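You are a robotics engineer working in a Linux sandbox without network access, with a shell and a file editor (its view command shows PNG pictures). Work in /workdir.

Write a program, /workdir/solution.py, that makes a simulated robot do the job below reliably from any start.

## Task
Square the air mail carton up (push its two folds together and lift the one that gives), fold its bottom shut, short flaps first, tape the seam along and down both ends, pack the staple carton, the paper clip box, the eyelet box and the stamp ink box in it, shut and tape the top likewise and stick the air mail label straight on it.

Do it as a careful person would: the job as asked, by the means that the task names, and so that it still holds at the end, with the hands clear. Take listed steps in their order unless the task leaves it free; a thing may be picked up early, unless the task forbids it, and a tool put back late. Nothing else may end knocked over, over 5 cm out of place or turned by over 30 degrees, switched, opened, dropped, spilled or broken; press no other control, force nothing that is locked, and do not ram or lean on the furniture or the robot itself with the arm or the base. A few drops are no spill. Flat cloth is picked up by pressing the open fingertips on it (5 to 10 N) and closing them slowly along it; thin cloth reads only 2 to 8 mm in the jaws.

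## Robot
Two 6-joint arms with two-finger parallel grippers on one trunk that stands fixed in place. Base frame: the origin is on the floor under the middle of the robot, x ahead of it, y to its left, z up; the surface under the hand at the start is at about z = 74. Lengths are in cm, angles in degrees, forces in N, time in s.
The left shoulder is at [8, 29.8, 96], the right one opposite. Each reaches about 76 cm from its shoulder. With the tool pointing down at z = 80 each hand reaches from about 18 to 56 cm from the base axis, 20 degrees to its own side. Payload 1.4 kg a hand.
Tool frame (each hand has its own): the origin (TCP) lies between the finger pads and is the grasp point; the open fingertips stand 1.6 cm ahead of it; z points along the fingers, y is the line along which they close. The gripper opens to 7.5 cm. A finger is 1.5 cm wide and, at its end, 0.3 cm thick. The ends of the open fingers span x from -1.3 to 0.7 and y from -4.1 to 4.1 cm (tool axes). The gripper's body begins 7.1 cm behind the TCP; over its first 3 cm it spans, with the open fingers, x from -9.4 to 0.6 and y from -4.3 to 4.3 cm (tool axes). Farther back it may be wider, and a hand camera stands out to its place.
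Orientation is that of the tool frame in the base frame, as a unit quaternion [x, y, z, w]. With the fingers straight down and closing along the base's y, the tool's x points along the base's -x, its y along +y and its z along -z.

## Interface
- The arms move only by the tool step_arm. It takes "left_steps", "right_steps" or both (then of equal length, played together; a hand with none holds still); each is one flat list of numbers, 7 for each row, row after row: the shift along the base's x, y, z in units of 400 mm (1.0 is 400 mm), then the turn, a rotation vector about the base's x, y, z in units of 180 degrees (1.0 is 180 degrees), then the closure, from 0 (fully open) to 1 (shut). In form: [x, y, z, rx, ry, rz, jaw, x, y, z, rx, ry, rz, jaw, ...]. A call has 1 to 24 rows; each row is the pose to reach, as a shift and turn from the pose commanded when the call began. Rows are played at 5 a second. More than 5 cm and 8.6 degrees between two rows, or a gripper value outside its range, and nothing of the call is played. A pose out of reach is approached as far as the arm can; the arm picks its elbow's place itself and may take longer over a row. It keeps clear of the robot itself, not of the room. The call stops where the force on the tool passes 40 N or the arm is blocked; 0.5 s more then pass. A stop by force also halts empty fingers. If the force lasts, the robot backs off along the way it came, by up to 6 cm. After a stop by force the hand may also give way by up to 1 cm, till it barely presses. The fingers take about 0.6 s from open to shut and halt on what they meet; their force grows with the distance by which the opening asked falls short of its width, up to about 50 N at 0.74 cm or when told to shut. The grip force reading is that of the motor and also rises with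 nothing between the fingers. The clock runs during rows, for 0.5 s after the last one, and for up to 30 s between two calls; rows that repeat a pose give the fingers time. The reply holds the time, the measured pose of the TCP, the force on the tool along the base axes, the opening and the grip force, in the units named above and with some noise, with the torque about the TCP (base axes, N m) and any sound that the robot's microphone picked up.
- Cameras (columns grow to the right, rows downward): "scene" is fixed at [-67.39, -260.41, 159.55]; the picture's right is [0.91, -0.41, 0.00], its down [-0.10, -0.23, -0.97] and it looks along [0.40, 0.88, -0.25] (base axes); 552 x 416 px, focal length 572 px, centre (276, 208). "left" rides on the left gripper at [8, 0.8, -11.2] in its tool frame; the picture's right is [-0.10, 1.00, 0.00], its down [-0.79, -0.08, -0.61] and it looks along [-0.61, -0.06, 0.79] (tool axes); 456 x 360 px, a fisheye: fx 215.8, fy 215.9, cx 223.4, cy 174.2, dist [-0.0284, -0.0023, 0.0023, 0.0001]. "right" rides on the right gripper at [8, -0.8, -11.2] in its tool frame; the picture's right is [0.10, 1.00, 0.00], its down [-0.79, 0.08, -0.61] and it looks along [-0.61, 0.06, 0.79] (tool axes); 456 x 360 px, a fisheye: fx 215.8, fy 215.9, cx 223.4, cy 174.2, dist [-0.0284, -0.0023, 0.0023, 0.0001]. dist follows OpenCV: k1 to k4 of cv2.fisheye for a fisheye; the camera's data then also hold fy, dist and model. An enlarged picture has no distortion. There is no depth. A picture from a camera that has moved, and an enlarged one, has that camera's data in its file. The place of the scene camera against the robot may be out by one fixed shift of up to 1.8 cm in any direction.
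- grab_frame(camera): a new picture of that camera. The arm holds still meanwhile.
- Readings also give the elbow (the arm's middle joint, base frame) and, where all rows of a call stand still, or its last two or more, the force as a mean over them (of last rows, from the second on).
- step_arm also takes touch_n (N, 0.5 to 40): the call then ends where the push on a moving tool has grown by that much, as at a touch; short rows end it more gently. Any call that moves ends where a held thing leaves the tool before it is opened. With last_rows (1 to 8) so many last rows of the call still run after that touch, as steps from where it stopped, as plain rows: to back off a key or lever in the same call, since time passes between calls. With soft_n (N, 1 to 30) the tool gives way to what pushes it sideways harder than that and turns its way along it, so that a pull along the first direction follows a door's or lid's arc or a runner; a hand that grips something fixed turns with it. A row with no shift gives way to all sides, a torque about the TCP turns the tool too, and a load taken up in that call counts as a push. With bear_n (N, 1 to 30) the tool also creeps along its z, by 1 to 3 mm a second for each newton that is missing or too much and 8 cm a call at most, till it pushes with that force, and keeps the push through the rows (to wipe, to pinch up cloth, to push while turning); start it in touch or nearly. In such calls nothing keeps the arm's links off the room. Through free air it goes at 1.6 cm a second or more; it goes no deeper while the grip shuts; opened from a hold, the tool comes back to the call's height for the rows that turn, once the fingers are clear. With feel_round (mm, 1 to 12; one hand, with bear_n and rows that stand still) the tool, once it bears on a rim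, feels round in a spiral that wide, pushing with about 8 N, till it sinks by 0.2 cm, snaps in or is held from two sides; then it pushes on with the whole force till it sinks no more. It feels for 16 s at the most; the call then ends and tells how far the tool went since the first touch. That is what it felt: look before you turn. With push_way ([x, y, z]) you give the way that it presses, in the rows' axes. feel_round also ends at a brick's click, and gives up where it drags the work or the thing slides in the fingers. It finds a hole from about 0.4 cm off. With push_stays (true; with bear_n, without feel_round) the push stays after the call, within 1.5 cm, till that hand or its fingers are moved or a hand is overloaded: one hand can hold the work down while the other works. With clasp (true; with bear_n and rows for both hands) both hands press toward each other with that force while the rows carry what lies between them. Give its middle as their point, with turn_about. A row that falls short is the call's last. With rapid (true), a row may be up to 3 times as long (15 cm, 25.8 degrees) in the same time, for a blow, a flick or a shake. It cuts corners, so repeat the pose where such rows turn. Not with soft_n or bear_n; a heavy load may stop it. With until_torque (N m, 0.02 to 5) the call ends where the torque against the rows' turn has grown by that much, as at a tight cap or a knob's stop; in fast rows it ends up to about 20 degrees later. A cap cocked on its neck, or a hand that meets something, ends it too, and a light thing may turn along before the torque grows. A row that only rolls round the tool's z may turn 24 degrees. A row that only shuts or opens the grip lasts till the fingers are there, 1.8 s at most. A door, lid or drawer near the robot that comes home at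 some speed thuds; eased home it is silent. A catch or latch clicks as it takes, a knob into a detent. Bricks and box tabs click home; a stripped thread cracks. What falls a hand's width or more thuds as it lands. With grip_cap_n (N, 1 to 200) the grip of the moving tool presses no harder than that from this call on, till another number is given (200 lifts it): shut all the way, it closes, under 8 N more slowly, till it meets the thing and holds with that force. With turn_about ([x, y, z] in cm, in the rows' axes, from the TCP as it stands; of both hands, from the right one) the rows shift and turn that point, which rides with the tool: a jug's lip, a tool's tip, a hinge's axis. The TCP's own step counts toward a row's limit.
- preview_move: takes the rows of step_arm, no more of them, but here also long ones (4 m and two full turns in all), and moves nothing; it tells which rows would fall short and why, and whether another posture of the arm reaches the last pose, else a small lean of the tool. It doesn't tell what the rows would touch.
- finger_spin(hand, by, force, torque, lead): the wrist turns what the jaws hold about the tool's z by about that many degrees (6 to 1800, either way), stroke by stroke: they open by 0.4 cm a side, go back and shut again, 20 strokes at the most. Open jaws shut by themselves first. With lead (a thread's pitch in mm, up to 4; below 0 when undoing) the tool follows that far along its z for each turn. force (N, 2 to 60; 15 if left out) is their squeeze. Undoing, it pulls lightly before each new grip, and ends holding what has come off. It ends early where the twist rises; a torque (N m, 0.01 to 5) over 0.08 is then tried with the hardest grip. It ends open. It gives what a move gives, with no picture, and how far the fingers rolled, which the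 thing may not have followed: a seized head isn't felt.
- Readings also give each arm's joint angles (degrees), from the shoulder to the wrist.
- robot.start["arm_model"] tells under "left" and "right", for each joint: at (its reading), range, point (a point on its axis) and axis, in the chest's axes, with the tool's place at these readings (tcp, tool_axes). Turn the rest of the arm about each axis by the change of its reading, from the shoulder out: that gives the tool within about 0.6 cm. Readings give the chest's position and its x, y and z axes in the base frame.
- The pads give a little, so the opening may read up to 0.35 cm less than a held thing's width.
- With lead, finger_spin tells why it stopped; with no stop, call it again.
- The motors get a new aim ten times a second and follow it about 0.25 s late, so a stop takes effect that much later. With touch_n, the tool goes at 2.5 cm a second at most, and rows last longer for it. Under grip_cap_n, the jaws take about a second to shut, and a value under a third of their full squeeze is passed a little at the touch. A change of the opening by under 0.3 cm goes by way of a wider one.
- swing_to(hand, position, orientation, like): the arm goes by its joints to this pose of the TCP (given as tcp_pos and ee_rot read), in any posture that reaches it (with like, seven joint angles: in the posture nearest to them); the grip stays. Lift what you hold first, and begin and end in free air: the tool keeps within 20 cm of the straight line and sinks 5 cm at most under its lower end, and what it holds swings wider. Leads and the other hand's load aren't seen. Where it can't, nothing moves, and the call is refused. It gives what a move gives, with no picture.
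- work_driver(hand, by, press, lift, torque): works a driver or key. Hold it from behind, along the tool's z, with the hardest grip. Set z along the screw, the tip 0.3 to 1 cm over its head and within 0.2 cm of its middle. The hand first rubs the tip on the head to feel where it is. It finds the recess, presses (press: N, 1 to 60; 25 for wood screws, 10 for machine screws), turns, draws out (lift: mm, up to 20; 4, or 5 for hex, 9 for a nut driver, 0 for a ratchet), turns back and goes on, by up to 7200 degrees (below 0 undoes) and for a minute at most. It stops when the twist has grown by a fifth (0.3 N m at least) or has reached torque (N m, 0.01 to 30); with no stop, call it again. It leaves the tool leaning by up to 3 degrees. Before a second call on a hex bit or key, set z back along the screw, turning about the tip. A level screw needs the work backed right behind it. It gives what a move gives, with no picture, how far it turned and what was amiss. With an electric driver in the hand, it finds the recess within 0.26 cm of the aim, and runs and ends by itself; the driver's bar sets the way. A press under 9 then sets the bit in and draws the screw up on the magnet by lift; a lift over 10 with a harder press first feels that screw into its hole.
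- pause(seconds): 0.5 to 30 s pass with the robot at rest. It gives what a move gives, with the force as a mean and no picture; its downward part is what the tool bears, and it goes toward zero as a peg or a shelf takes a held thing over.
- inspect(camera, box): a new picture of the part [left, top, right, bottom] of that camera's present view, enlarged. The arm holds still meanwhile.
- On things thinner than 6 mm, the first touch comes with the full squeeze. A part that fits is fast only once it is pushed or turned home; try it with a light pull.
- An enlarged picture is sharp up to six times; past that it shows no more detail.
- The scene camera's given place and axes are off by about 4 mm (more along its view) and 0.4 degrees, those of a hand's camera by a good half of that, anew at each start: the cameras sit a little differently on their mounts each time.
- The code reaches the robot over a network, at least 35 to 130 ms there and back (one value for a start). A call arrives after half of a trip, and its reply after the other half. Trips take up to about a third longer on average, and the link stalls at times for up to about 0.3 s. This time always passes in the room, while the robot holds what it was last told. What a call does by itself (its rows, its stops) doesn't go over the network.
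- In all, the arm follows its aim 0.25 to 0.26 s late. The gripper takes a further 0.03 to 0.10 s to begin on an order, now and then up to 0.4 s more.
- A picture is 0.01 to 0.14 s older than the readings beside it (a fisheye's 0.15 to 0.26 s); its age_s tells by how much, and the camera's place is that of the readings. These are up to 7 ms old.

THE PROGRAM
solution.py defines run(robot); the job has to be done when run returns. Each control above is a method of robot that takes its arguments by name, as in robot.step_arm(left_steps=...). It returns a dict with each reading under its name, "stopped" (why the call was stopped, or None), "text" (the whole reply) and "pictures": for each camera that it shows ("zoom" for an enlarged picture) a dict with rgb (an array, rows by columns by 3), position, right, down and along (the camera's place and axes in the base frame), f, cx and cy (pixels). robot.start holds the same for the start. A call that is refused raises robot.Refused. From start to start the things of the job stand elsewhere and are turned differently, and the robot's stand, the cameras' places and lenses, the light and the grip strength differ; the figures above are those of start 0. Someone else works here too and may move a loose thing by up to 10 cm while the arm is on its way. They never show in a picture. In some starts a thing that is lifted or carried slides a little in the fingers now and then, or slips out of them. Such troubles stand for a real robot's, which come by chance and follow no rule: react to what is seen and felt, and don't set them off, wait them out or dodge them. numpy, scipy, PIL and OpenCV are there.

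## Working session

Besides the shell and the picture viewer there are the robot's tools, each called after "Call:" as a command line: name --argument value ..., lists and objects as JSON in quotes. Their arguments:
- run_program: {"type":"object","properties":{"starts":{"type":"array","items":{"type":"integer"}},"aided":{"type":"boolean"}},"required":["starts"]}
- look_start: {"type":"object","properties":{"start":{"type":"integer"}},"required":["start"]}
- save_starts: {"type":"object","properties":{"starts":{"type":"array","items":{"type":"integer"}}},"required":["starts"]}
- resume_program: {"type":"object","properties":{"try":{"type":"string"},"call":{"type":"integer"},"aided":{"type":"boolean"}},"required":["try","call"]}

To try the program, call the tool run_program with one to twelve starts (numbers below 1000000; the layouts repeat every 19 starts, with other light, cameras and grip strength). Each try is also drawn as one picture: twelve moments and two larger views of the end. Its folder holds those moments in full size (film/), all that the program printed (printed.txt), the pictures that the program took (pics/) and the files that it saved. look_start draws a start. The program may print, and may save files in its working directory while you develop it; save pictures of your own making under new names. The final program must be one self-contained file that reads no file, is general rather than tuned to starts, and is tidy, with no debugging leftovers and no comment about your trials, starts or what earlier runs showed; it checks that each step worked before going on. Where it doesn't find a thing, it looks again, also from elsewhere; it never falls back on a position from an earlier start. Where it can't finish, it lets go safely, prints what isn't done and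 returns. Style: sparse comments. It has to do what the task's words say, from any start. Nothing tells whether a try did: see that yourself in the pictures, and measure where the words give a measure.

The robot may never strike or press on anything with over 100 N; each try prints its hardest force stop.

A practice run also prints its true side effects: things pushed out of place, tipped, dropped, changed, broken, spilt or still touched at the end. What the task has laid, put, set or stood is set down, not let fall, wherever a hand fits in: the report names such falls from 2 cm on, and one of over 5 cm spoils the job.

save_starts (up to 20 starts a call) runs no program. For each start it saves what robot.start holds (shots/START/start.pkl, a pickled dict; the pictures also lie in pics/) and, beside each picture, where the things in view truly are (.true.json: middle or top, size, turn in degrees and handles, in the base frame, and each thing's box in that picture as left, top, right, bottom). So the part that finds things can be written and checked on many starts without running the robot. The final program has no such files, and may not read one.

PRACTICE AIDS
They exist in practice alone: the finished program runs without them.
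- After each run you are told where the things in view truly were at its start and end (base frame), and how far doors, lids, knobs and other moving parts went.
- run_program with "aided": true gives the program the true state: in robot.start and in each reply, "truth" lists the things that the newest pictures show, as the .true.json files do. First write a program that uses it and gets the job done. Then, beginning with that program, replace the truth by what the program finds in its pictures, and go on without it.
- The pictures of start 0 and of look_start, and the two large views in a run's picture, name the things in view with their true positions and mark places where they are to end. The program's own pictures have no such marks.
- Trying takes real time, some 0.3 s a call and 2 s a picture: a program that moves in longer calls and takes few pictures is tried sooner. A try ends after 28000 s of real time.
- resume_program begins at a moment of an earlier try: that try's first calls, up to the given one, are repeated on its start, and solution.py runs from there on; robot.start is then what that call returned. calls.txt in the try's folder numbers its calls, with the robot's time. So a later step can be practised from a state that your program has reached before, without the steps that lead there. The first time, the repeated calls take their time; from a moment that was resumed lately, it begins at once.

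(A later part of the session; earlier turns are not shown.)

View /workdir/pics/m221.png

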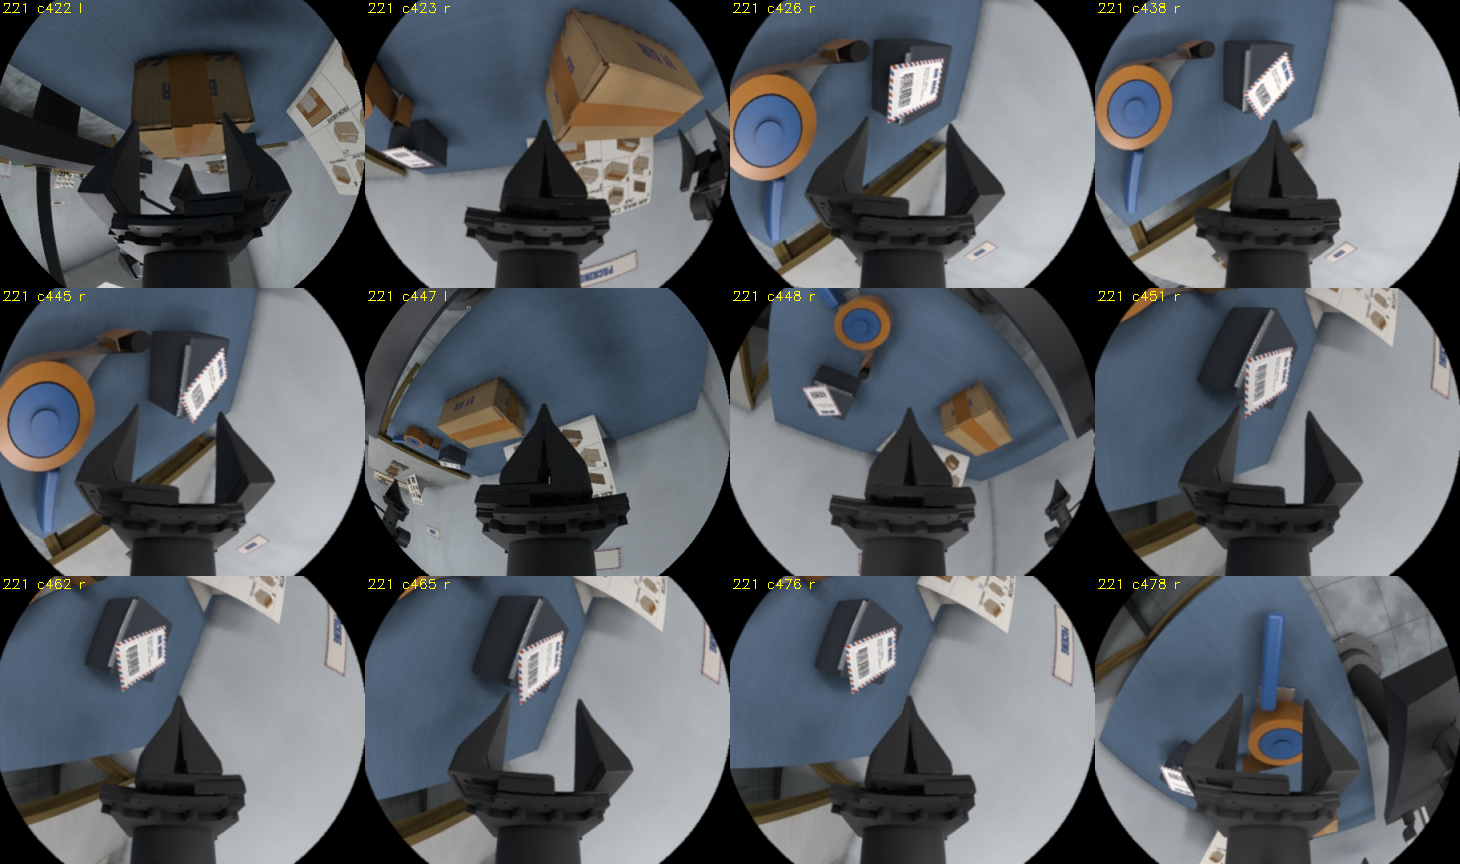

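View /workdir/pics/m222.png

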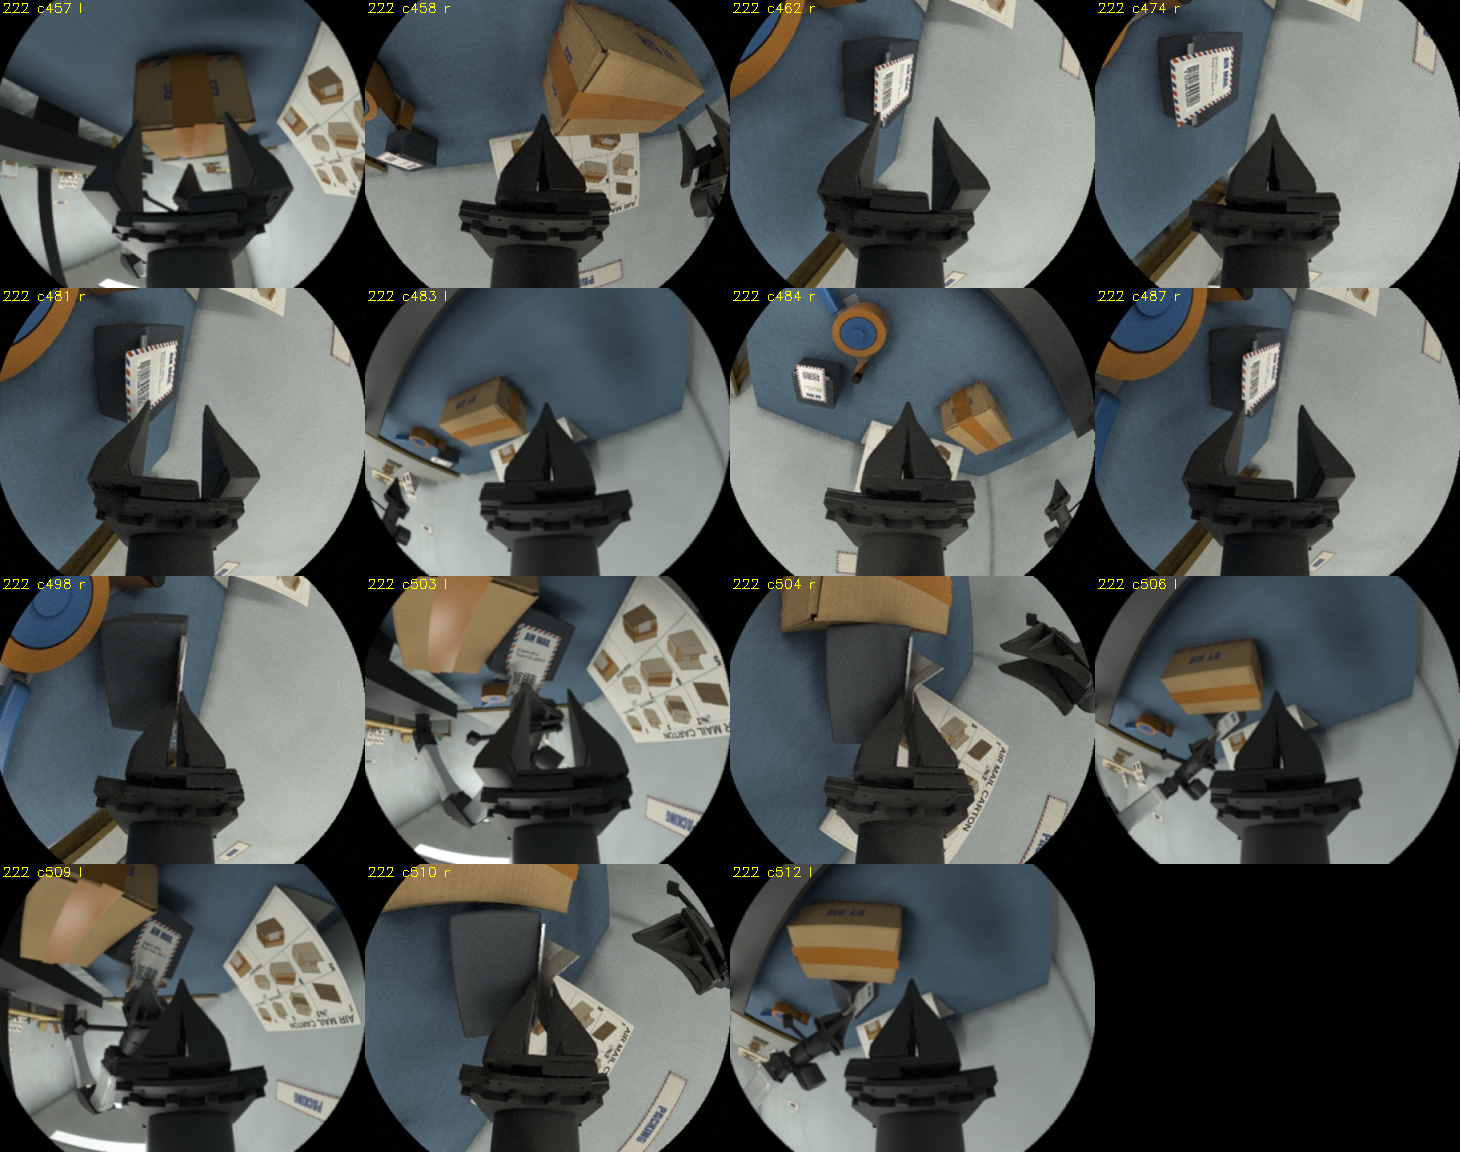

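```bash
cd /workdir && cat src/b_things.py src/e_bench.py
```

```text
# ---------------------------------------------------------------- the things, as sets of boxes

LENGTH, WIDTH, CARD, FLAP = 21.0, 14.0, 0.38, 7.1
ROLL, LEANING = vec(-10.65, 5.95, 0), rot(Y, 28)
BOXES = {"staple carton": ("green", (7.5, 4.5, 3.0)), "stamp ink box": ("purple", (8.5, 3.4, 3.4)),
         "paper clip box": ("red", (7.0, 5.0, 2.4)), "eyelet box": ("yellow", (5.5, 4.0, 2.8))}


def box(middle, size, R=np.eye(3)):
    """A box as the 3 x 4 map of the cube from -1 to 1."""
    return np.column_stack([R * np.array(size) / 2, middle])


def drum(middle, radius, height, count):
    half = np.pi / count / 2
    return [box(middle, (2 * radius * np.cos(half), 2 * radius * np.sin(half), height), rot(Z, 180 * k / count))
            for k in range(count)]


def carton_boxes(shape):
    """x runs along the seam, z from the bottom to the top.

    Shape: the corners' angle, then the angles of the bottom and of the top flaps, long and short by turns."""
    a, b = vec(-LENGTH / 2, -WIDTH / 2, 0), vec(LENGTH / 2, -WIDTH / 2, 0)
    side = WIDTH * flat(180 - shape[0])
    corners = [a, b, b + side, a + side]
    boxes = []
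    for k in range(4):
        along = corners[(k + 1) % 4] - corners[k]
        length = np.linalg.norm(along)
        along = along / length
        out, hinge = vec(along[1], -along[0], 0), 4.65 if k % 2 else 5.05
        middle = corners[k] + along * length / 2 + out * CARD / 2
        boxes.append(box(middle, (length + 0.3, CARD, 2 * hinge), np.column_stack([along, out, Z])))
        for up, angle in ((-Z, shape[1 + k]), (Z, shape[5 + k])):
            c, s = np.cos(np.radians(angle)), np.sin(np.radians(angle))
            way = c * up - s * out
            boxes.append(box(middle + hinge * up + way * FLAP / 2, (length - 0.2, CARD, FLAP),
                             np.column_stack([along, c * out + s * up, way])))
    return boxes


def gun_boxes(_):
    """Roll, handle and nose. The origin is the roller's middle; x runs from the handle to it and y toward the roll."""
    return drum(ROLL, 5.5, 4.8, 10) + [box((-23.0, 3.15, -0.25), (12.95, 1.9, 2.7)), box((-4, 2.8, 0), (11, 3, 4.8), rot(Z, -35))]


class Thing:
    """A pose, a shape that sets its boxes, the first boxes' colours, and points whose colours tell it from other things.

    It counts as seen where the share "sure" of each colour's outline is found. Its sides are the ways in which it may lie."""

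    def __init__(self, build, colours, sure=1.0, shape=(), probes=(), sides=()):
        self.build, self.colours, self.sure, self.probes, self.sides = build, np.array(colours), sure, probes, sides
        self.pose, self.shape = Pose(), np.array(shape, float)

    def at(self, pose=None, shape=None):
        thing = copy.copy(self)
        thing.pose, thing.shape = pose or self.pose, np.array(self.shape if shape is None else shape, float)
        return thing

    def boxes(self):
        boxes = self.pose.R @ np.array(self.build(self.shape))
        boxes[:, :, 3] += self.pose.p
        return boxes

    def stepped(self, step):
        return self.at(Pose(self.pose.p + step[:3], turn(step[3:6]) @ self.pose.R), self.shape + step[6:])


def lattice(xs, ys, zs):
    return np.array(list(itertools.product(xs, ys, zs)), float)


def small_box(name):
    (colour, (length, width, height)), sides = BOXES[name], []
    for size in ((length, width, height), (length, height, width), (width, height, length)):
        sides.append(Thing(lambda shape: [box((0, 0, shape[2] / 2), shape)], [colour], 0.42, size,
                           [(lattice((-0.4, 0, 0.4), (-0.36, 0.36), (0.3, 0.8)) * size, [colour])], sides))
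    return sides[0]


def on_edge(small):
    return small.shape[2] > small.shape[1] + 0.01


def leans(small):
    return small.pose.R[2, 2] < 0.97


def perched(small):
    return leans(small) or small.pose.p[2] > TABLE + 1


def grounded(pose):
    return Pose((*pose.p[:2], TABLE), rot(Z, heading(pose.R[:, 0])))


CARTON = Thing(carton_boxes, ["card"] * 12, 0.7, [90] + [0] * 8)
FLAT_CARTON = Thing(carton_boxes, ["card"] * 12, 0.7, [2] + [0] * 8, [
    (lattice((-22, -15, -7, 1, 8), (-6.3,), (-10, -7, 0, 7, 10)), ["card"]),
    (np.vstack([lattice((-27, 13), (-7,), (-9, 0, 9)), lattice((-20, -7, 6), (-7,), (-15, 15))]), ["table"])])
GUN = Thing(gun_boxes, ["card"] * 10 + ["blue"], 0.25, probes=[
    ([ROLL + 2.4 * Z + 4.4 * flat(a) for a in range(0, 360, 60)], ["orange"]),
    ([ROLL + 2.4 * Z + 1.5 * flat(a) for a in range(0, 360, 120)], ["blue"]),
    ([ROLL + 2.4 * Z] + [(x, 3.15, 0) for x in (-28, -26, -24, -21, -19)], ["blue"])])
LABEL = Thing(lambda _: [box((0, 0, 0), (11.4, 7.5, 0.05))], ["white"], 0.55, probes=[
    (lattice((-4.2, 0, 4.2), (-2.6, 0, 2.6), (0,)), ["white"]), (lattice((-7.2, 7.2), (-2.5, 0, 2.5), (0,)), ["dark"]),
    (lattice((-4, 0, 4), (-5.2,), (0,)), ["dark"]), (lattice((-4, 0, 4), (5.2,), (0,)), ["dark"])])
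FEEDER = Thing(lambda _: [box((2.6, 0, -3.6), (11.8, 12.0, 7.8))], ["black"])
POSTER = Thing(lambda _: [box(LEANING[:, 2] * 15.5, (0.3, 42.5, 31), LEANING)], ["white"], 0.38, probes=[
    (lattice((0,), (-19, -10, 0, 10, 19), (1.5, 8, 15)) @ LEANING.T, ["white", "card"]),
    (lattice((0,), (-12, -4, 4, 12), (6, 16, 24)) @ LEANING.T, ["card"]),
    (np.vstack([lattice((-2.5,), (-18, -6, 6, 18), (0,)), lattice((0,), (-24, 24), (0,))]), ["table"])])
POSTER_STAND = Thing(lambda _: [box((12, 0, 6), (11, 42.5, 12))], ["white"])


# ---------------------------------------------------------------- keeping track of the things

SURVEY = ((28, 36, 102, 0, 80), (38, 34, 107, 0, 60), (31, 20, 104, -52, 68), (37, 33, 90, -1, 50, 48, 12),
          (41, 16, 89, -3, 86, -7, 105), (40, 14, 90, 16, 35, 12, 81), (36, 18, 87, -23, 101, 19, -103),
          (34, 15, 98, -5, 26, 41, -96))
LOOKOUTS = ((29, 32, 101, -27, 72), (28, 36, 102, 0, 80), (38, 34, 107, 0, 60), (27, 22, 105, -45, 62))
LYING = np.column_stack([Y, Z, X])
ON_TABLE = (3, 3, 0, 0, 0, 10)
GUN_HEIGHT, LABEL_HEIGHT = TABLE + 2.9, TABLE + 7.5


def mottle(views, points):
    """How much the colour changes along a row of points."""
    total = 0.0
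    for view in views:
        red, _, blue = view.read(view.rgb, view.pixels(points)[None])[0].T
        total += np.abs(np.diff((red - blue)[view.shows(points)])).sum()
    return total


class Bench:
    """The arms, the eyes and what is known of the table."""

    def __init__(self, robot):
        self.arms = Arms(robot)
        self.room, self.eyes = Room(self.arms), Eyes(self.arms)
        self.things, self.carried, self.grips = self.room.things, {}, {}
        self.near = self.left_end = self.right_end = self.spot = self.flat_spot = self.gun_home = self.gun_park = None

    def views(self, hands=HANDS, hiding=HANDS):
        held = np.vstack([NOTHING] + [placed(self.arms.pose(h), self.room.held[h]) for h in hiding])
        return [self.eyes.view(h, held) for h in hands]

    def look_from(self, place, hands=HANDS):
        hands = [h for h in hands if not len(self.room.held[h])]
        self.room.travel(**{h: stance(h, *place) for h in hands}, opening=0, hold=1)
        return self.views(hands)

    def survey(self):
        """Finds the things and, from how they look out of many postures, the arms' flaws."""
        wanted = {"gun": (GUN.at(Pose((50, -20, GUN_HEIGHT))), range(-180, 180, 12)),
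                  "label": (LABEL.at(Pose((55, -25, LABEL_HEIGHT))), range(-80, 81, 10)),
                  "poster": (POSTER.at(Pose((60, 0, TABLE))), range(-30, 31, 10)),
                  **{name: (small_box(name).at(Pose((45, 20, TABLE))), range(0, 180, 20)) for name in BOXES}}
        for places, enough in ((SURVEY, 1), (LOOKOUTS[::-1] + SURVEY[3:], 0.93), (SURVEY, 0.85)):
            views = [view for place in places for view in self.look_from(place)]
            carton = find(FLAT_CARTON.at(Pose((42, 14, TABLE + 7.38), LYING)), ON_TABLE, views[:6], 40, range(-90, 90, 10),
                          step=2.5, doubt=np.diag(np.tile((0.6, 0.6, 0.6, 2, 2, 2), 6) ** 2)).thing
            carton = self.eyes.calibrate([carton], [ON_TABLE], views, (40, 30, 20, 14, 9, 6)).thing
            views = [self.eyes.righted(view) for view in views]
            bottom, top = (mottle(views, carton.pose @ lattice(np.linspace(-23, 9, 80), (-6.2,), (z,))) for z in (-4.3, 4.3))
            if top > bottom:
                carton = carton.at(carton.pose.turned(Z, 180, carton.pose @ (-7, 0, 0)))
            found = {"carton": carton}
            for name, (thing, yaws) in wanted.items():
                found[name] = find(thing, ON_TABLE, views[:8], 55, yaws).thing
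            fit = self.eyes.calibrate(list(found.values()), [ON_TABLE] * len(found), views, (12, 9, 6, 4, 3))
            if fit.trust >= enough:
                self.things.update(zip(found, fit.things))
                return self.map_table([self.eyes.righted(view) for view in views[:8]])
        raise Failed("not all things were found")

    def map_table(self, views):
        xs, ys = np.arange(8.0, 50), np.arange(-85.0, 86)
        rows = [lattice((x,), ys, (TABLE,)) for x in xs]
        seen = np.array([np.max([v.shows(row) * v.read(v.masks["table"], v.pixels(row)[None])[0] for v in views], axis=0)
                         for row in rows])
        first = np.argmax(seen[:, np.abs(ys) < 55].mean(axis=1) > 0.45)
        ends = ys[seen[first + 3:first + 15].mean(axis=0) > 0.5]
        self.near, self.right_end, self.left_end = xs[first], ends[0], ends[-1]
        self.room.fixed = {"table": [box((self.near + 37, 0, TABLE - 2), (76, 180, 4))],
                           "walls": [box((self.near + 76, 0, 100), (2, 180, 80)),
                                     box((50, self.left_end + 1, 100), (120, 2, 80))],
                           "feeder": FEEDER.at(self.things["label"].pose).boxes(),
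                           "stand": POSTER_STAND.at(self.things["poster"].pose).boxes()}
        self.room.halfway["left"] = HOME["left"].shifted(max(self.near - 20, 0) * X)
        foot = self.things["poster"].pose @ lattice((0,), np.linspace(-21, 21, 43), (0,))
        far = foot[np.abs(foot[:, 1]) < 13, 0].min(initial=99)
        self.spot = vec(min(max(42, self.near + 13), far - 14.5), 2, TABLE)

    def see(self, name, views, spread=ON_TABLE, radius=13, yaws=range(-45, 46, 15)):
        """Whether the views show the thing where it should be or round about; notes its place."""
        fit = locate(self.things[name], spread, views, radius, yaws)
        if fit.sure:
            self.things[name] = fit.thing
        return fit.sure

    def seek(self, name, spread=ON_TABLE, others=()):
        """Looks for the thing, as it should be or in one of these other states, from one lookout after the other."""
        views, states = [], [self.things[name], *others]
        for place, enough in zip(LOOKOUTS, (1, 0.97, 0.92, 0.85)):
            views += self.look_from(place)
            for reach in [(13, range(-45, 46, 15)), (55, range(-180, 180, 15))][:1 + (place != LOOKOUTS[0])]:
                fit = max((locate(state, spread, views, *reach) for state in states), key=lambda fit: fit.share)
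                if fit.trust >= enough:
                    self.things[name] = fit.thing
                    return views
        raise Failed(f"the {name} is not to be seen")

    def hover(self, name, plan, opening, spread=ON_TABLE):
        """Takes the hands to the poses that plan() gives for the thing; says whether it is still where it was."""
        before, goals = self.things[name], plan()
        self.room.travel(**goals, opening=opening, hold=1)
        views = self.views(HANDS if name == "carton" else goals)
        if not (self.see(name, views, spread) and before.pose.near(self.things[name].pose, 1.5, 5)):
            self.seek(name, spread)
        if not before.pose.near(self.things[name].pose, 2.5, 8):
            return False
        goals = plan()
        if not all(goal.near(self.arms.want[h], 2.5, 10) for h, goal in goals.items()):
            self.room.travel(**goals, opening=opening)
        return True

    def follow(self, name, plan, opening, spread=ON_TABLE):
        """Hovers over the thing, wherever it has been moved to."""
        if not any(self.hover(name, plan, opening, spread) for _ in range(4)):
            raise Failed(f"the {name} does not stay where it is seen")

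    def both(self, path, **options):
        return self.arms.move(**{h: path(h) for h in HANDS}, **options)
```

```bash
cd /workdir && cat src/d_eyes.py
```

```text
# ---------------------------------------------------------------- fitting things to pictures

EDGES = np.array([np.roll((0, a, b), k) for k in range(3) for a in (-1, 1) for b in (-1, 1)], float)
EDGE_WAYS = np.repeat(np.eye(3), 4, axis=0)
VIEW_DOUBT = vec(0.15, 0.15, 0.15, 0.25, 0.25, 0.25)
GRAIN = 0.12
OWN_WRIST = np.s_[300:355, 195:255]
FROM_AFAR = (30, 20, 14, 9, 6, 4, 3)


def shades(rgb):
    """Warmth, greenness and lightness of each pixel, as logarithms."""
    r, g, b = np.moveaxis(np.log(cv2.GaussianBlur(rgb.astype(np.float32), (0, 0), 0.8) + 6), 2, 0)
    return r - b, g - (r + b) / 2, (r + g + b) / 3


def colour_cast(rgb):
    """The warmth and greenness that a hand camera gives to grey: that of its own wrist, and of all that looks like it."""
    warm, green, light = shades(rgb)
    cast = [np.median(shade[OWN_WRIST]) for shade in (warm, green)]
    for _ in range(3):
        grey = (np.abs(warm - cast[0]) < 0.17) & (np.abs(green - cast[1]) < 0.08) & (light > 3.3)
        weight = np.exp(light[grey]) ** 2
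        cast = [np.average(shade[grey], weights=weight) for shade in (warm, green)]
    return cast


def entry(boxes, eye, rays):
    """How far along each ray each box begins; infinite where it is missed."""
    inverse = np.linalg.inv(boxes[:, :, :3])
    start = np.einsum("bij,bj->bi", inverse, eye - boxes[:, :, 3])
    way = np.einsum("bij,nj->nbi", inverse, rays) + 1e-12
    near, far = (-np.sign(way) - start) / way, (np.sign(way) - start) / way
    near, far = near.max(axis=2), far.min(axis=2)
    return np.where((near < far) & (far > 0), near, np.inf)


class View:
    """A picture, its colour classes, its camera, and the balls that may hide things from it."""

    def __init__(self, picture, cast, balls=NOTHING):
        self.lens, self.balls = picture, balls
        self.pose = Pose(picture["position"], np.column_stack([picture[k] for k in ("right", "down", "along")]))
        self.rgb = picture["rgb"]
        warm, green, light = shades(picture["rgb"])
        warm, green = warm - cast[0], green - cast[1]
        table = (warm < -0.18) & (warm > -0.6) & (np.abs(green) < 0.1) & (light > 3.3)
        level = np.median(light[table]) if table.sum() > 300 else 4.4
        lit, plain = light > 2.9, np.abs(green) < 0.12
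        self.masks = {"table": table & (light > level - 0.6),
                      "card": lit & (warm > 0.2) & (green < 0.06 + 0.2 * warm),
                      "orange": lit & (warm > 0.8) & (green > -0.08) & (green < 0.22 * warm),
                      "yellow": (warm > 0.55) & (green > 0.25 * warm) & (light > level - 0.7),
                      "green": lit & (green > 0.16) & (warm < 0.15), "purple": lit & (green < -0.16) & (warm < 0.05),
                      "red": lit & (green < -0.16) & (warm > 0.35), "blue": lit & (warm < -0.62),
                      "white": (light > level + 0.2) & (np.abs(warm) < 0.35),
                      "dark": light < level + 0.2, "black": plain & (light < level - 0.45) & (np.abs(warm) < 0.16) | ~lit}
        self.masks = {name: mask * np.uint8(255) for name, mask in self.masks.items()}

    def pixels(self, points):
        x, y, z = np.moveaxis((points - self.pose.p) @ self.pose.R, -1, 0)
        lens = self.lens
        if lens.get("model") == "fisheye":
            r = np.hypot(x, y) + 1e-9
            angle = np.minimum(np.arctan2(r, z), 1.5)
            scale = angle * np.polyval([*lens["dist"][::-1], 1], angle ** 2) / r
        else:
            scale = 1 / np.maximum(z, 1e-3)
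        return np.stack([lens["cx"] + lens["f"] * x * scale, lens["cy"] + lens["f"] * y * scale], -1)

    def read(self, image, pixels):
        pixels = pixels.astype(np.float32)
        values = cv2.remap(image, pixels[..., 0], pixels[..., 1], cv2.INTER_LINEAR, borderMode=cv2.BORDER_REPLICATE)
        return values / 255

    def shows(self, points):
        """Which points lie in the picture with no part of the robot before them."""
        pixels, rays = self.pixels(points), points - self.pose.p
        depth = np.linalg.norm(rays, axis=1)
        inside = np.all((pixels > 2) & (pixels < np.array(self.rgb.shape[1::-1]) - 3), axis=1)
        if self.lens.get("model") == "fisheye":
            inside &= np.linalg.norm(pixels - (self.lens["cx"], self.lens["cy"]), axis=1) < 218
        offsets = self.balls[:, :3] - self.pose.p
        along = (rays / depth[:, None]) @ offsets.T
        hit = ((offsets ** 2).sum(axis=1) - along ** 2 < self.balls[:, 3] ** 2) & (along > 0) & (along < depth[:, None] + 1)
        return inside & ~hit.any(axis=1)

    def outline(self, colours, boxes, spacing=5):
        """Points on the thing's visible outline: box number, place in that box, point, and a pixel's step outward."""
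        eye, boxes = self.pose.p, boxes[:len(colours)]
        seen_from = np.einsum("bij,bj->bi", np.linalg.inv(boxes[:, :, :3]), eye - boxes[:, :, 3])
        which, edge = np.nonzero((seen_from[:, None] * EDGES > 1).sum(axis=2) == 1)
        ways = np.einsum("nij,nj->ni", boxes[which, :, :3], EDGE_WAYS[edge])
        rays = np.einsum("nij,nj->ni", boxes[which, :, :3], EDGES[edge]) + boxes[which, :, 3] - eye
        span = 2 * self.lens["f"] * np.linalg.norm(np.cross(ways, rays), axis=1) / (rays ** 2).sum(axis=1)
        count = np.minimum(np.round(span / spacing + 0.1), 40).astype(int)
        t = np.concatenate([(2 * np.arange(n) + 1) / max(n, 1) - 1 for n in count] + [[]])
        which, edge, ways = (np.repeat(a, count, axis=0) for a in (which, edge, ways))
        local = EDGES[edge] + t[:, None] * EDGE_WAYS[edge]
        arms = np.einsum("nij,nj->ni", boxes[which, :, :3], local)
        points = arms + boxes[which, :, 3]
        out = np.cross(ways, points - eye)
        grain = np.maximum(np.linalg.norm(points - eye, axis=1) / self.lens["f"], GRAIN)
        out *= (np.sign((out * arms).sum(axis=1)) * grain / np.linalg.norm(out, axis=1))[:, None]
        hits = entry(boxes, eye, points + 0.7 * out - eye)
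        alike = colours[which][:, None] == colours
        keep = ~(np.isfinite(hits) & (alike | (hits < 0.985))).any(axis=1) & self.shows(points)
        return which[keep], local[keep], points[keep], out[keep]

    def edges(self, colours, points, out, reach):
        """How many pixels outward each point's colour ends: very many if nowhere, not a number if it is hidden."""
        steps = np.arange(-reach - 4, reach + 5)
        pixels = self.pixels(points[:, None] + steps[:, None] * out[:, None])
        inside = np.zeros(pixels.shape[:2])
        for colour in set(colours):
            inside[colours == colour] = self.read(self.masks[colour], pixels[colours == colour])
        sums = np.cumsum(inside, axis=1)
        drop = (2 * sums[:, 3:-5] - sums[:, :-8] - sums[:, 6:-2]) / 3
        best = np.argmax(drop * (1 - 0.35 * np.abs(steps[4:-4]) / reach), axis=1)
        rows = np.arange(len(points))
        rgb = self.read(self.rgb, pixels)[rows[:, None], best[:, None] + np.arange(8)]
        near, far = rgb[:, :2].mean(axis=1), rgb[:, 6:].mean(axis=1)
        change = (near - far) / (((near - far) ** 2).sum(axis=1)[:, None] + 1e-5)
        share = np.einsum("nki,ni->nk", rgb[:, 1:7] - far[:, None], change)
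        found = steps[4:-4][best] - 3.5 + np.clip(share, -0.2, 1.2).sum(axis=1)
        dark = self.read(self.masks["black"], pixels)[rows[:, None], best[:, None] + np.arange(5, 8)].mean(axis=1)
        hidden = (dark > 0.5) & (colours != "white") | ~self.shows(points + (found + 2)[:, None] * out)
        return np.where(drop[rows, best] < 0.55, 1e3, np.where(hidden, np.nan, found))

    def moved(self, by):
        view = copy.copy(self)
        view.pose = Pose(self.pose.p + by[:3], turn(by[3:]) @ self.pose.R)
        return view


class Fit:
    """Moves things, each within its spreads, and cameras, within their doubt, till outlines and pictures agree."""

    def __init__(self, things, spreads, views, reaches=(20, 14, 9, 6, 4, 3), doubt=None, twists=0):
        doubt = np.diag(np.tile(VIEW_DOUBT, len(views)) ** 2) if doubt is None else doubt
        spreads = [np.pad(np.array(s, float), (0, 6 + len(t.shape) - len(s))) for s, t in zip(spreads, things)]
        starts = np.cumsum([0] + [len(s) for s in spreads] + [6] * len(views))
        parts = [slice(a, b) for a, b in zip(starts, starts[1:])]
        prior = block_diag(np.diag(np.maximum(np.concatenate(spreads), 1e-4) ** -2), np.linalg.inv(doubt))
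        x = np.zeros(starts[-1])
        x[starts[len(things)]:] = twists
        for reach in reaches:
            rows, misses, owners, colours = [np.zeros((0, len(x)))], [[]], [[]], [np.zeros(0, str)]
            for i, first in enumerate(things):
                thing = first.stepped(x[parts[i]])
                boxes = thing.boxes()
                bends = {k: thing.stepped(np.eye(len(spreads[i]))[k]).boxes() - boxes
                         for k in np.flatnonzero(spreads[i]) if k > 5}
                for part, view in zip(parts[len(things):], views):
                    view = view.moved(x[part])
                    which, local, points, out = view.outline(thing.colours, boxes)
                    if len(which) < 4:
                        continue
                    miss = view.edges(thing.colours[which], points, out, reach)
                    normal, row = out / (out ** 2).sum(axis=1)[:, None], np.zeros((len(which), len(x)))
                    row[:, part] = -np.hstack([normal, np.radians(np.cross(points - view.pose.p, normal))])
                    row[:, starts[i]:starts[i] + 6] = np.hstack([normal, np.radians(np.cross(points - thing.pose.p, normal))])
                    for k, bend in bends.items():
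                        row[:, starts[i] + k] = np.einsum("ni,nij,nj->n", normal, bend[which], np.c_[local, np.ones(len(local))])
                    seen = np.isfinite(miss)
                    rows.append(row[seen])
                    misses.append(miss[seen])
                    owners.append(np.full(seen.sum(), i))
                    colours.append(thing.colours[which][seen])
            rows, misses, owners, colours = map(np.concatenate, (rows, misses, owners, colours))
            step = np.zeros(len(x))
            for slack in (1.2, 0.6, 0.35, 0.25):
                weights = 0.5 / (1 + ((misses - rows @ step) / max(slack * reach, 1.0)) ** 2) ** 2
                information = rows.T @ (rows * weights[:, None]) + prior
                step = np.linalg.solve(information, rows.T @ (weights * misses) - prior @ x)
            x = x + step
        close = np.abs(misses - rows @ step) < 1.5
        self.things = [thing.stepped(x[part]) for thing, part in zip(things, parts)]
        self.twists = x[starts[len(things)]:]
        self.counts = [close[owners == i].sum() for i in range(len(things))]
        self.shares = [min(close[mine].sum() / (mine.sum() + 2)
                           for mine in (owners == i) & (colours == np.unique(t.colours)[:, None])) for i, t in enumerate(things)]
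        self.thing, self.count, self.share = self.things[0], self.counts[0], self.shares[0]
        self.trust = min((n >= 14) * share / t.sure for t, n, share in zip(things, self.counts, self.shares))
        self.sure = self.trust >= 1


def probed(views, spots, R, probes):
    """For each spot, how well all probes (points, colours) of a thing that stands there meet their colours.

    Views that show the bare table in the place of the first probe count against the spot."""
    score, bare = 0.0, 1.0
    for view in views:
        shares = []
        for points, colours in [*probes, (probes[0][0], ["table"])]:
            pixels = view.pixels(spots[:, None] + np.array(points, float) @ R.T)
            inside = np.all((pixels > 0) & (pixels < np.array(view.rgb.shape[1::-1]) - 1), axis=2)
            shares.append(np.mean(inside * np.max([view.read(view.masks[c], pixels) for c in colours], axis=0), axis=1))
        score, bare = score + np.prod(shares[:-1], axis=0), bare + shares[-1]
    return score / bare


def find(thing, spread, views, radius, yaws, step=1.5, tries=3, doubt=None):
    """The best fit of the thing within the radius of its pose, turned by one of the yaws."""
    marks = np.arange(-(radius // step), radius // step + 1) * step
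    spots = thing.pose.p + [(x, y, 0) for x in marks for y in marks if np.hypot(x, y) <= radius]
    spots = spots[(spots[:, 0] > 10) & (spots[:, 0] < 95)]
    turns = [rot(Z, yaw) @ thing.pose.R for yaw in yaws]
    probes = thing.probes or [(np.concatenate([b[:, 3] + 0.7 * EDGES[::3] @ b[:, :3].T for b in thing.build(thing.shape)]),
                               thing.colours[:1])]
    if len(spots) > 400:
        spots = spots[np.argsort(-np.max([probed(views, spots, R, probes) for R in turns[::3]], axis=0))[:200]]
    scores = np.array([probed(views, spots, R, probes) for R in turns])
    fits = []
    for _ in range(tries):
        k, i = np.unravel_index(np.argmax(scores), scores.shape)
        fits.append(Fit([thing.at(Pose(spots[i], turns[k]))], [spread], views, doubt=doubt))
        scores[np.ix_(np.abs(wrap(np.array(yaws) - yaws[k])) < 25, np.linalg.norm(spots - spots[i], axis=1) < 4)] = -1e9
        if fits[-1].share > 0.85:
            break
    return max(fits, key=lambda fit: fit.count * fit.share)


def locate(thing, spread, views, radius, yaws):
    """The thing's fit where it should be, or else the best one round about: of a box, on edge or on another one too."""
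    fit = Fit([thing], [spread], views)
    if radius and not fit.sure:
        fit = find(thing, spread, views, radius, yaws)
    if fit.share > 0.75 or not thing.sides:
        return fit

    def tried(side, rise=0.0, spread=spread):
        return find(side.at(grounded(fit.thing.pose).shifted(rise * Z)), spread, views, 5, range(-80, 100, 20), 1.0)

    fits = [fit] + [other for other in map(tried, thing.sides) if len(views) > 1 or other.share > 0.75]
    if len(views) > 1:
        stacked, free = (tried(thing.sides[0], 2.8, spread) for spread in ((3, 3, 1, 0, 0, 10), (3, 3, 1.5, 15, 15, 10)))
        fits += [stacked] * int(stacked.thing.pose.p[2] > TABLE + 1.8) + [free] * int(leans(free.thing))
    return max(fits, key=lambda fit: fit.count * fit.share * (
        0.55 if leans(fit.thing) else 0.8 if on_edge(fit.thing) else 0.85 if perched(fit.thing) else 1))


class Eyes:
    """Takes pictures and sets their cameras where they truly are."""

    def __init__(self, arms):
        self.arms, pictures = arms, arms.robot.start["pictures"]
        self.casts = {h: colour_cast(pictures[h]["rgb"]) for h in HANDS}
        self.mounts = {h: arms.read(h).inv() @ View(pictures[h], self.casts[h]).pose for h in HANDS}

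    def view(self, hand, held=NOTHING):
        for _ in range(4):
            view = View(self.arms.robot.grab_frame(camera=hand)["pictures"][hand], self.casts[hand])
            view.hand, view.tool = hand, view.pose @ self.mounts[hand].inv()
            if view.tool.near(self.arms.read(hand), 0.3, 0.3):
                break
            self.arms.wait(0.7)
        other = arm_balls(OTHER[hand], self.arms.pose(OTHER[hand]), self.arms.width(OTHER[hand]))
        view.others = np.vstack([other, held]) + (0, 0, 0, 1)
        view.fingers = hand_balls(hand, round(self.arms.width(hand), 1))[6:] + (0, 0, 0, 0.6)
        return self.righted(view)

    def righted(self, view):
        flaws, view = self.arms.flaws[view.hand], copy.copy(view)
        tool = flaws.true(view.tool)
        view.pose = tool @ self.mounts[view.hand] @ flaws.seat
        view.balls = np.vstack([placed(tool, view.fingers), view.others])
        return view

    def calibrate(self, things, spreads, views, reaches):
        """Fits the things together with both arms' flaws."""
        arms = self.arms
        known = np.concatenate([arms.flaws[h].values for h in HANDS])
        arms.flaws = {h: Flaws(h) for h in HANDS}
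        views = [self.righted(view) for view in views]
        levers = np.vstack([np.kron([view.hand == h for h in HANDS], arms.flaws[view.hand].levers(view.tool, view.pose))
                            for view in views])
        variances = np.tile(Flaws.SPREAD, 2) ** 2
        doubt = levers * variances @ levers.T + 0.4 * np.diag(np.tile(VIEW_DOUBT, len(views)) ** 2)
        fit = Fit(things, spreads, views, reaches, doubt, levers @ known)
        values = variances * (levers.T @ np.linalg.solve(doubt, fit.twists))
        arms.flaws = {h: Flaws(h, part) for h, part in zip(HANDS, np.split(values, 2))}
        arms.want = {h: arms.pose(h) for h in HANDS}
        return fit
```

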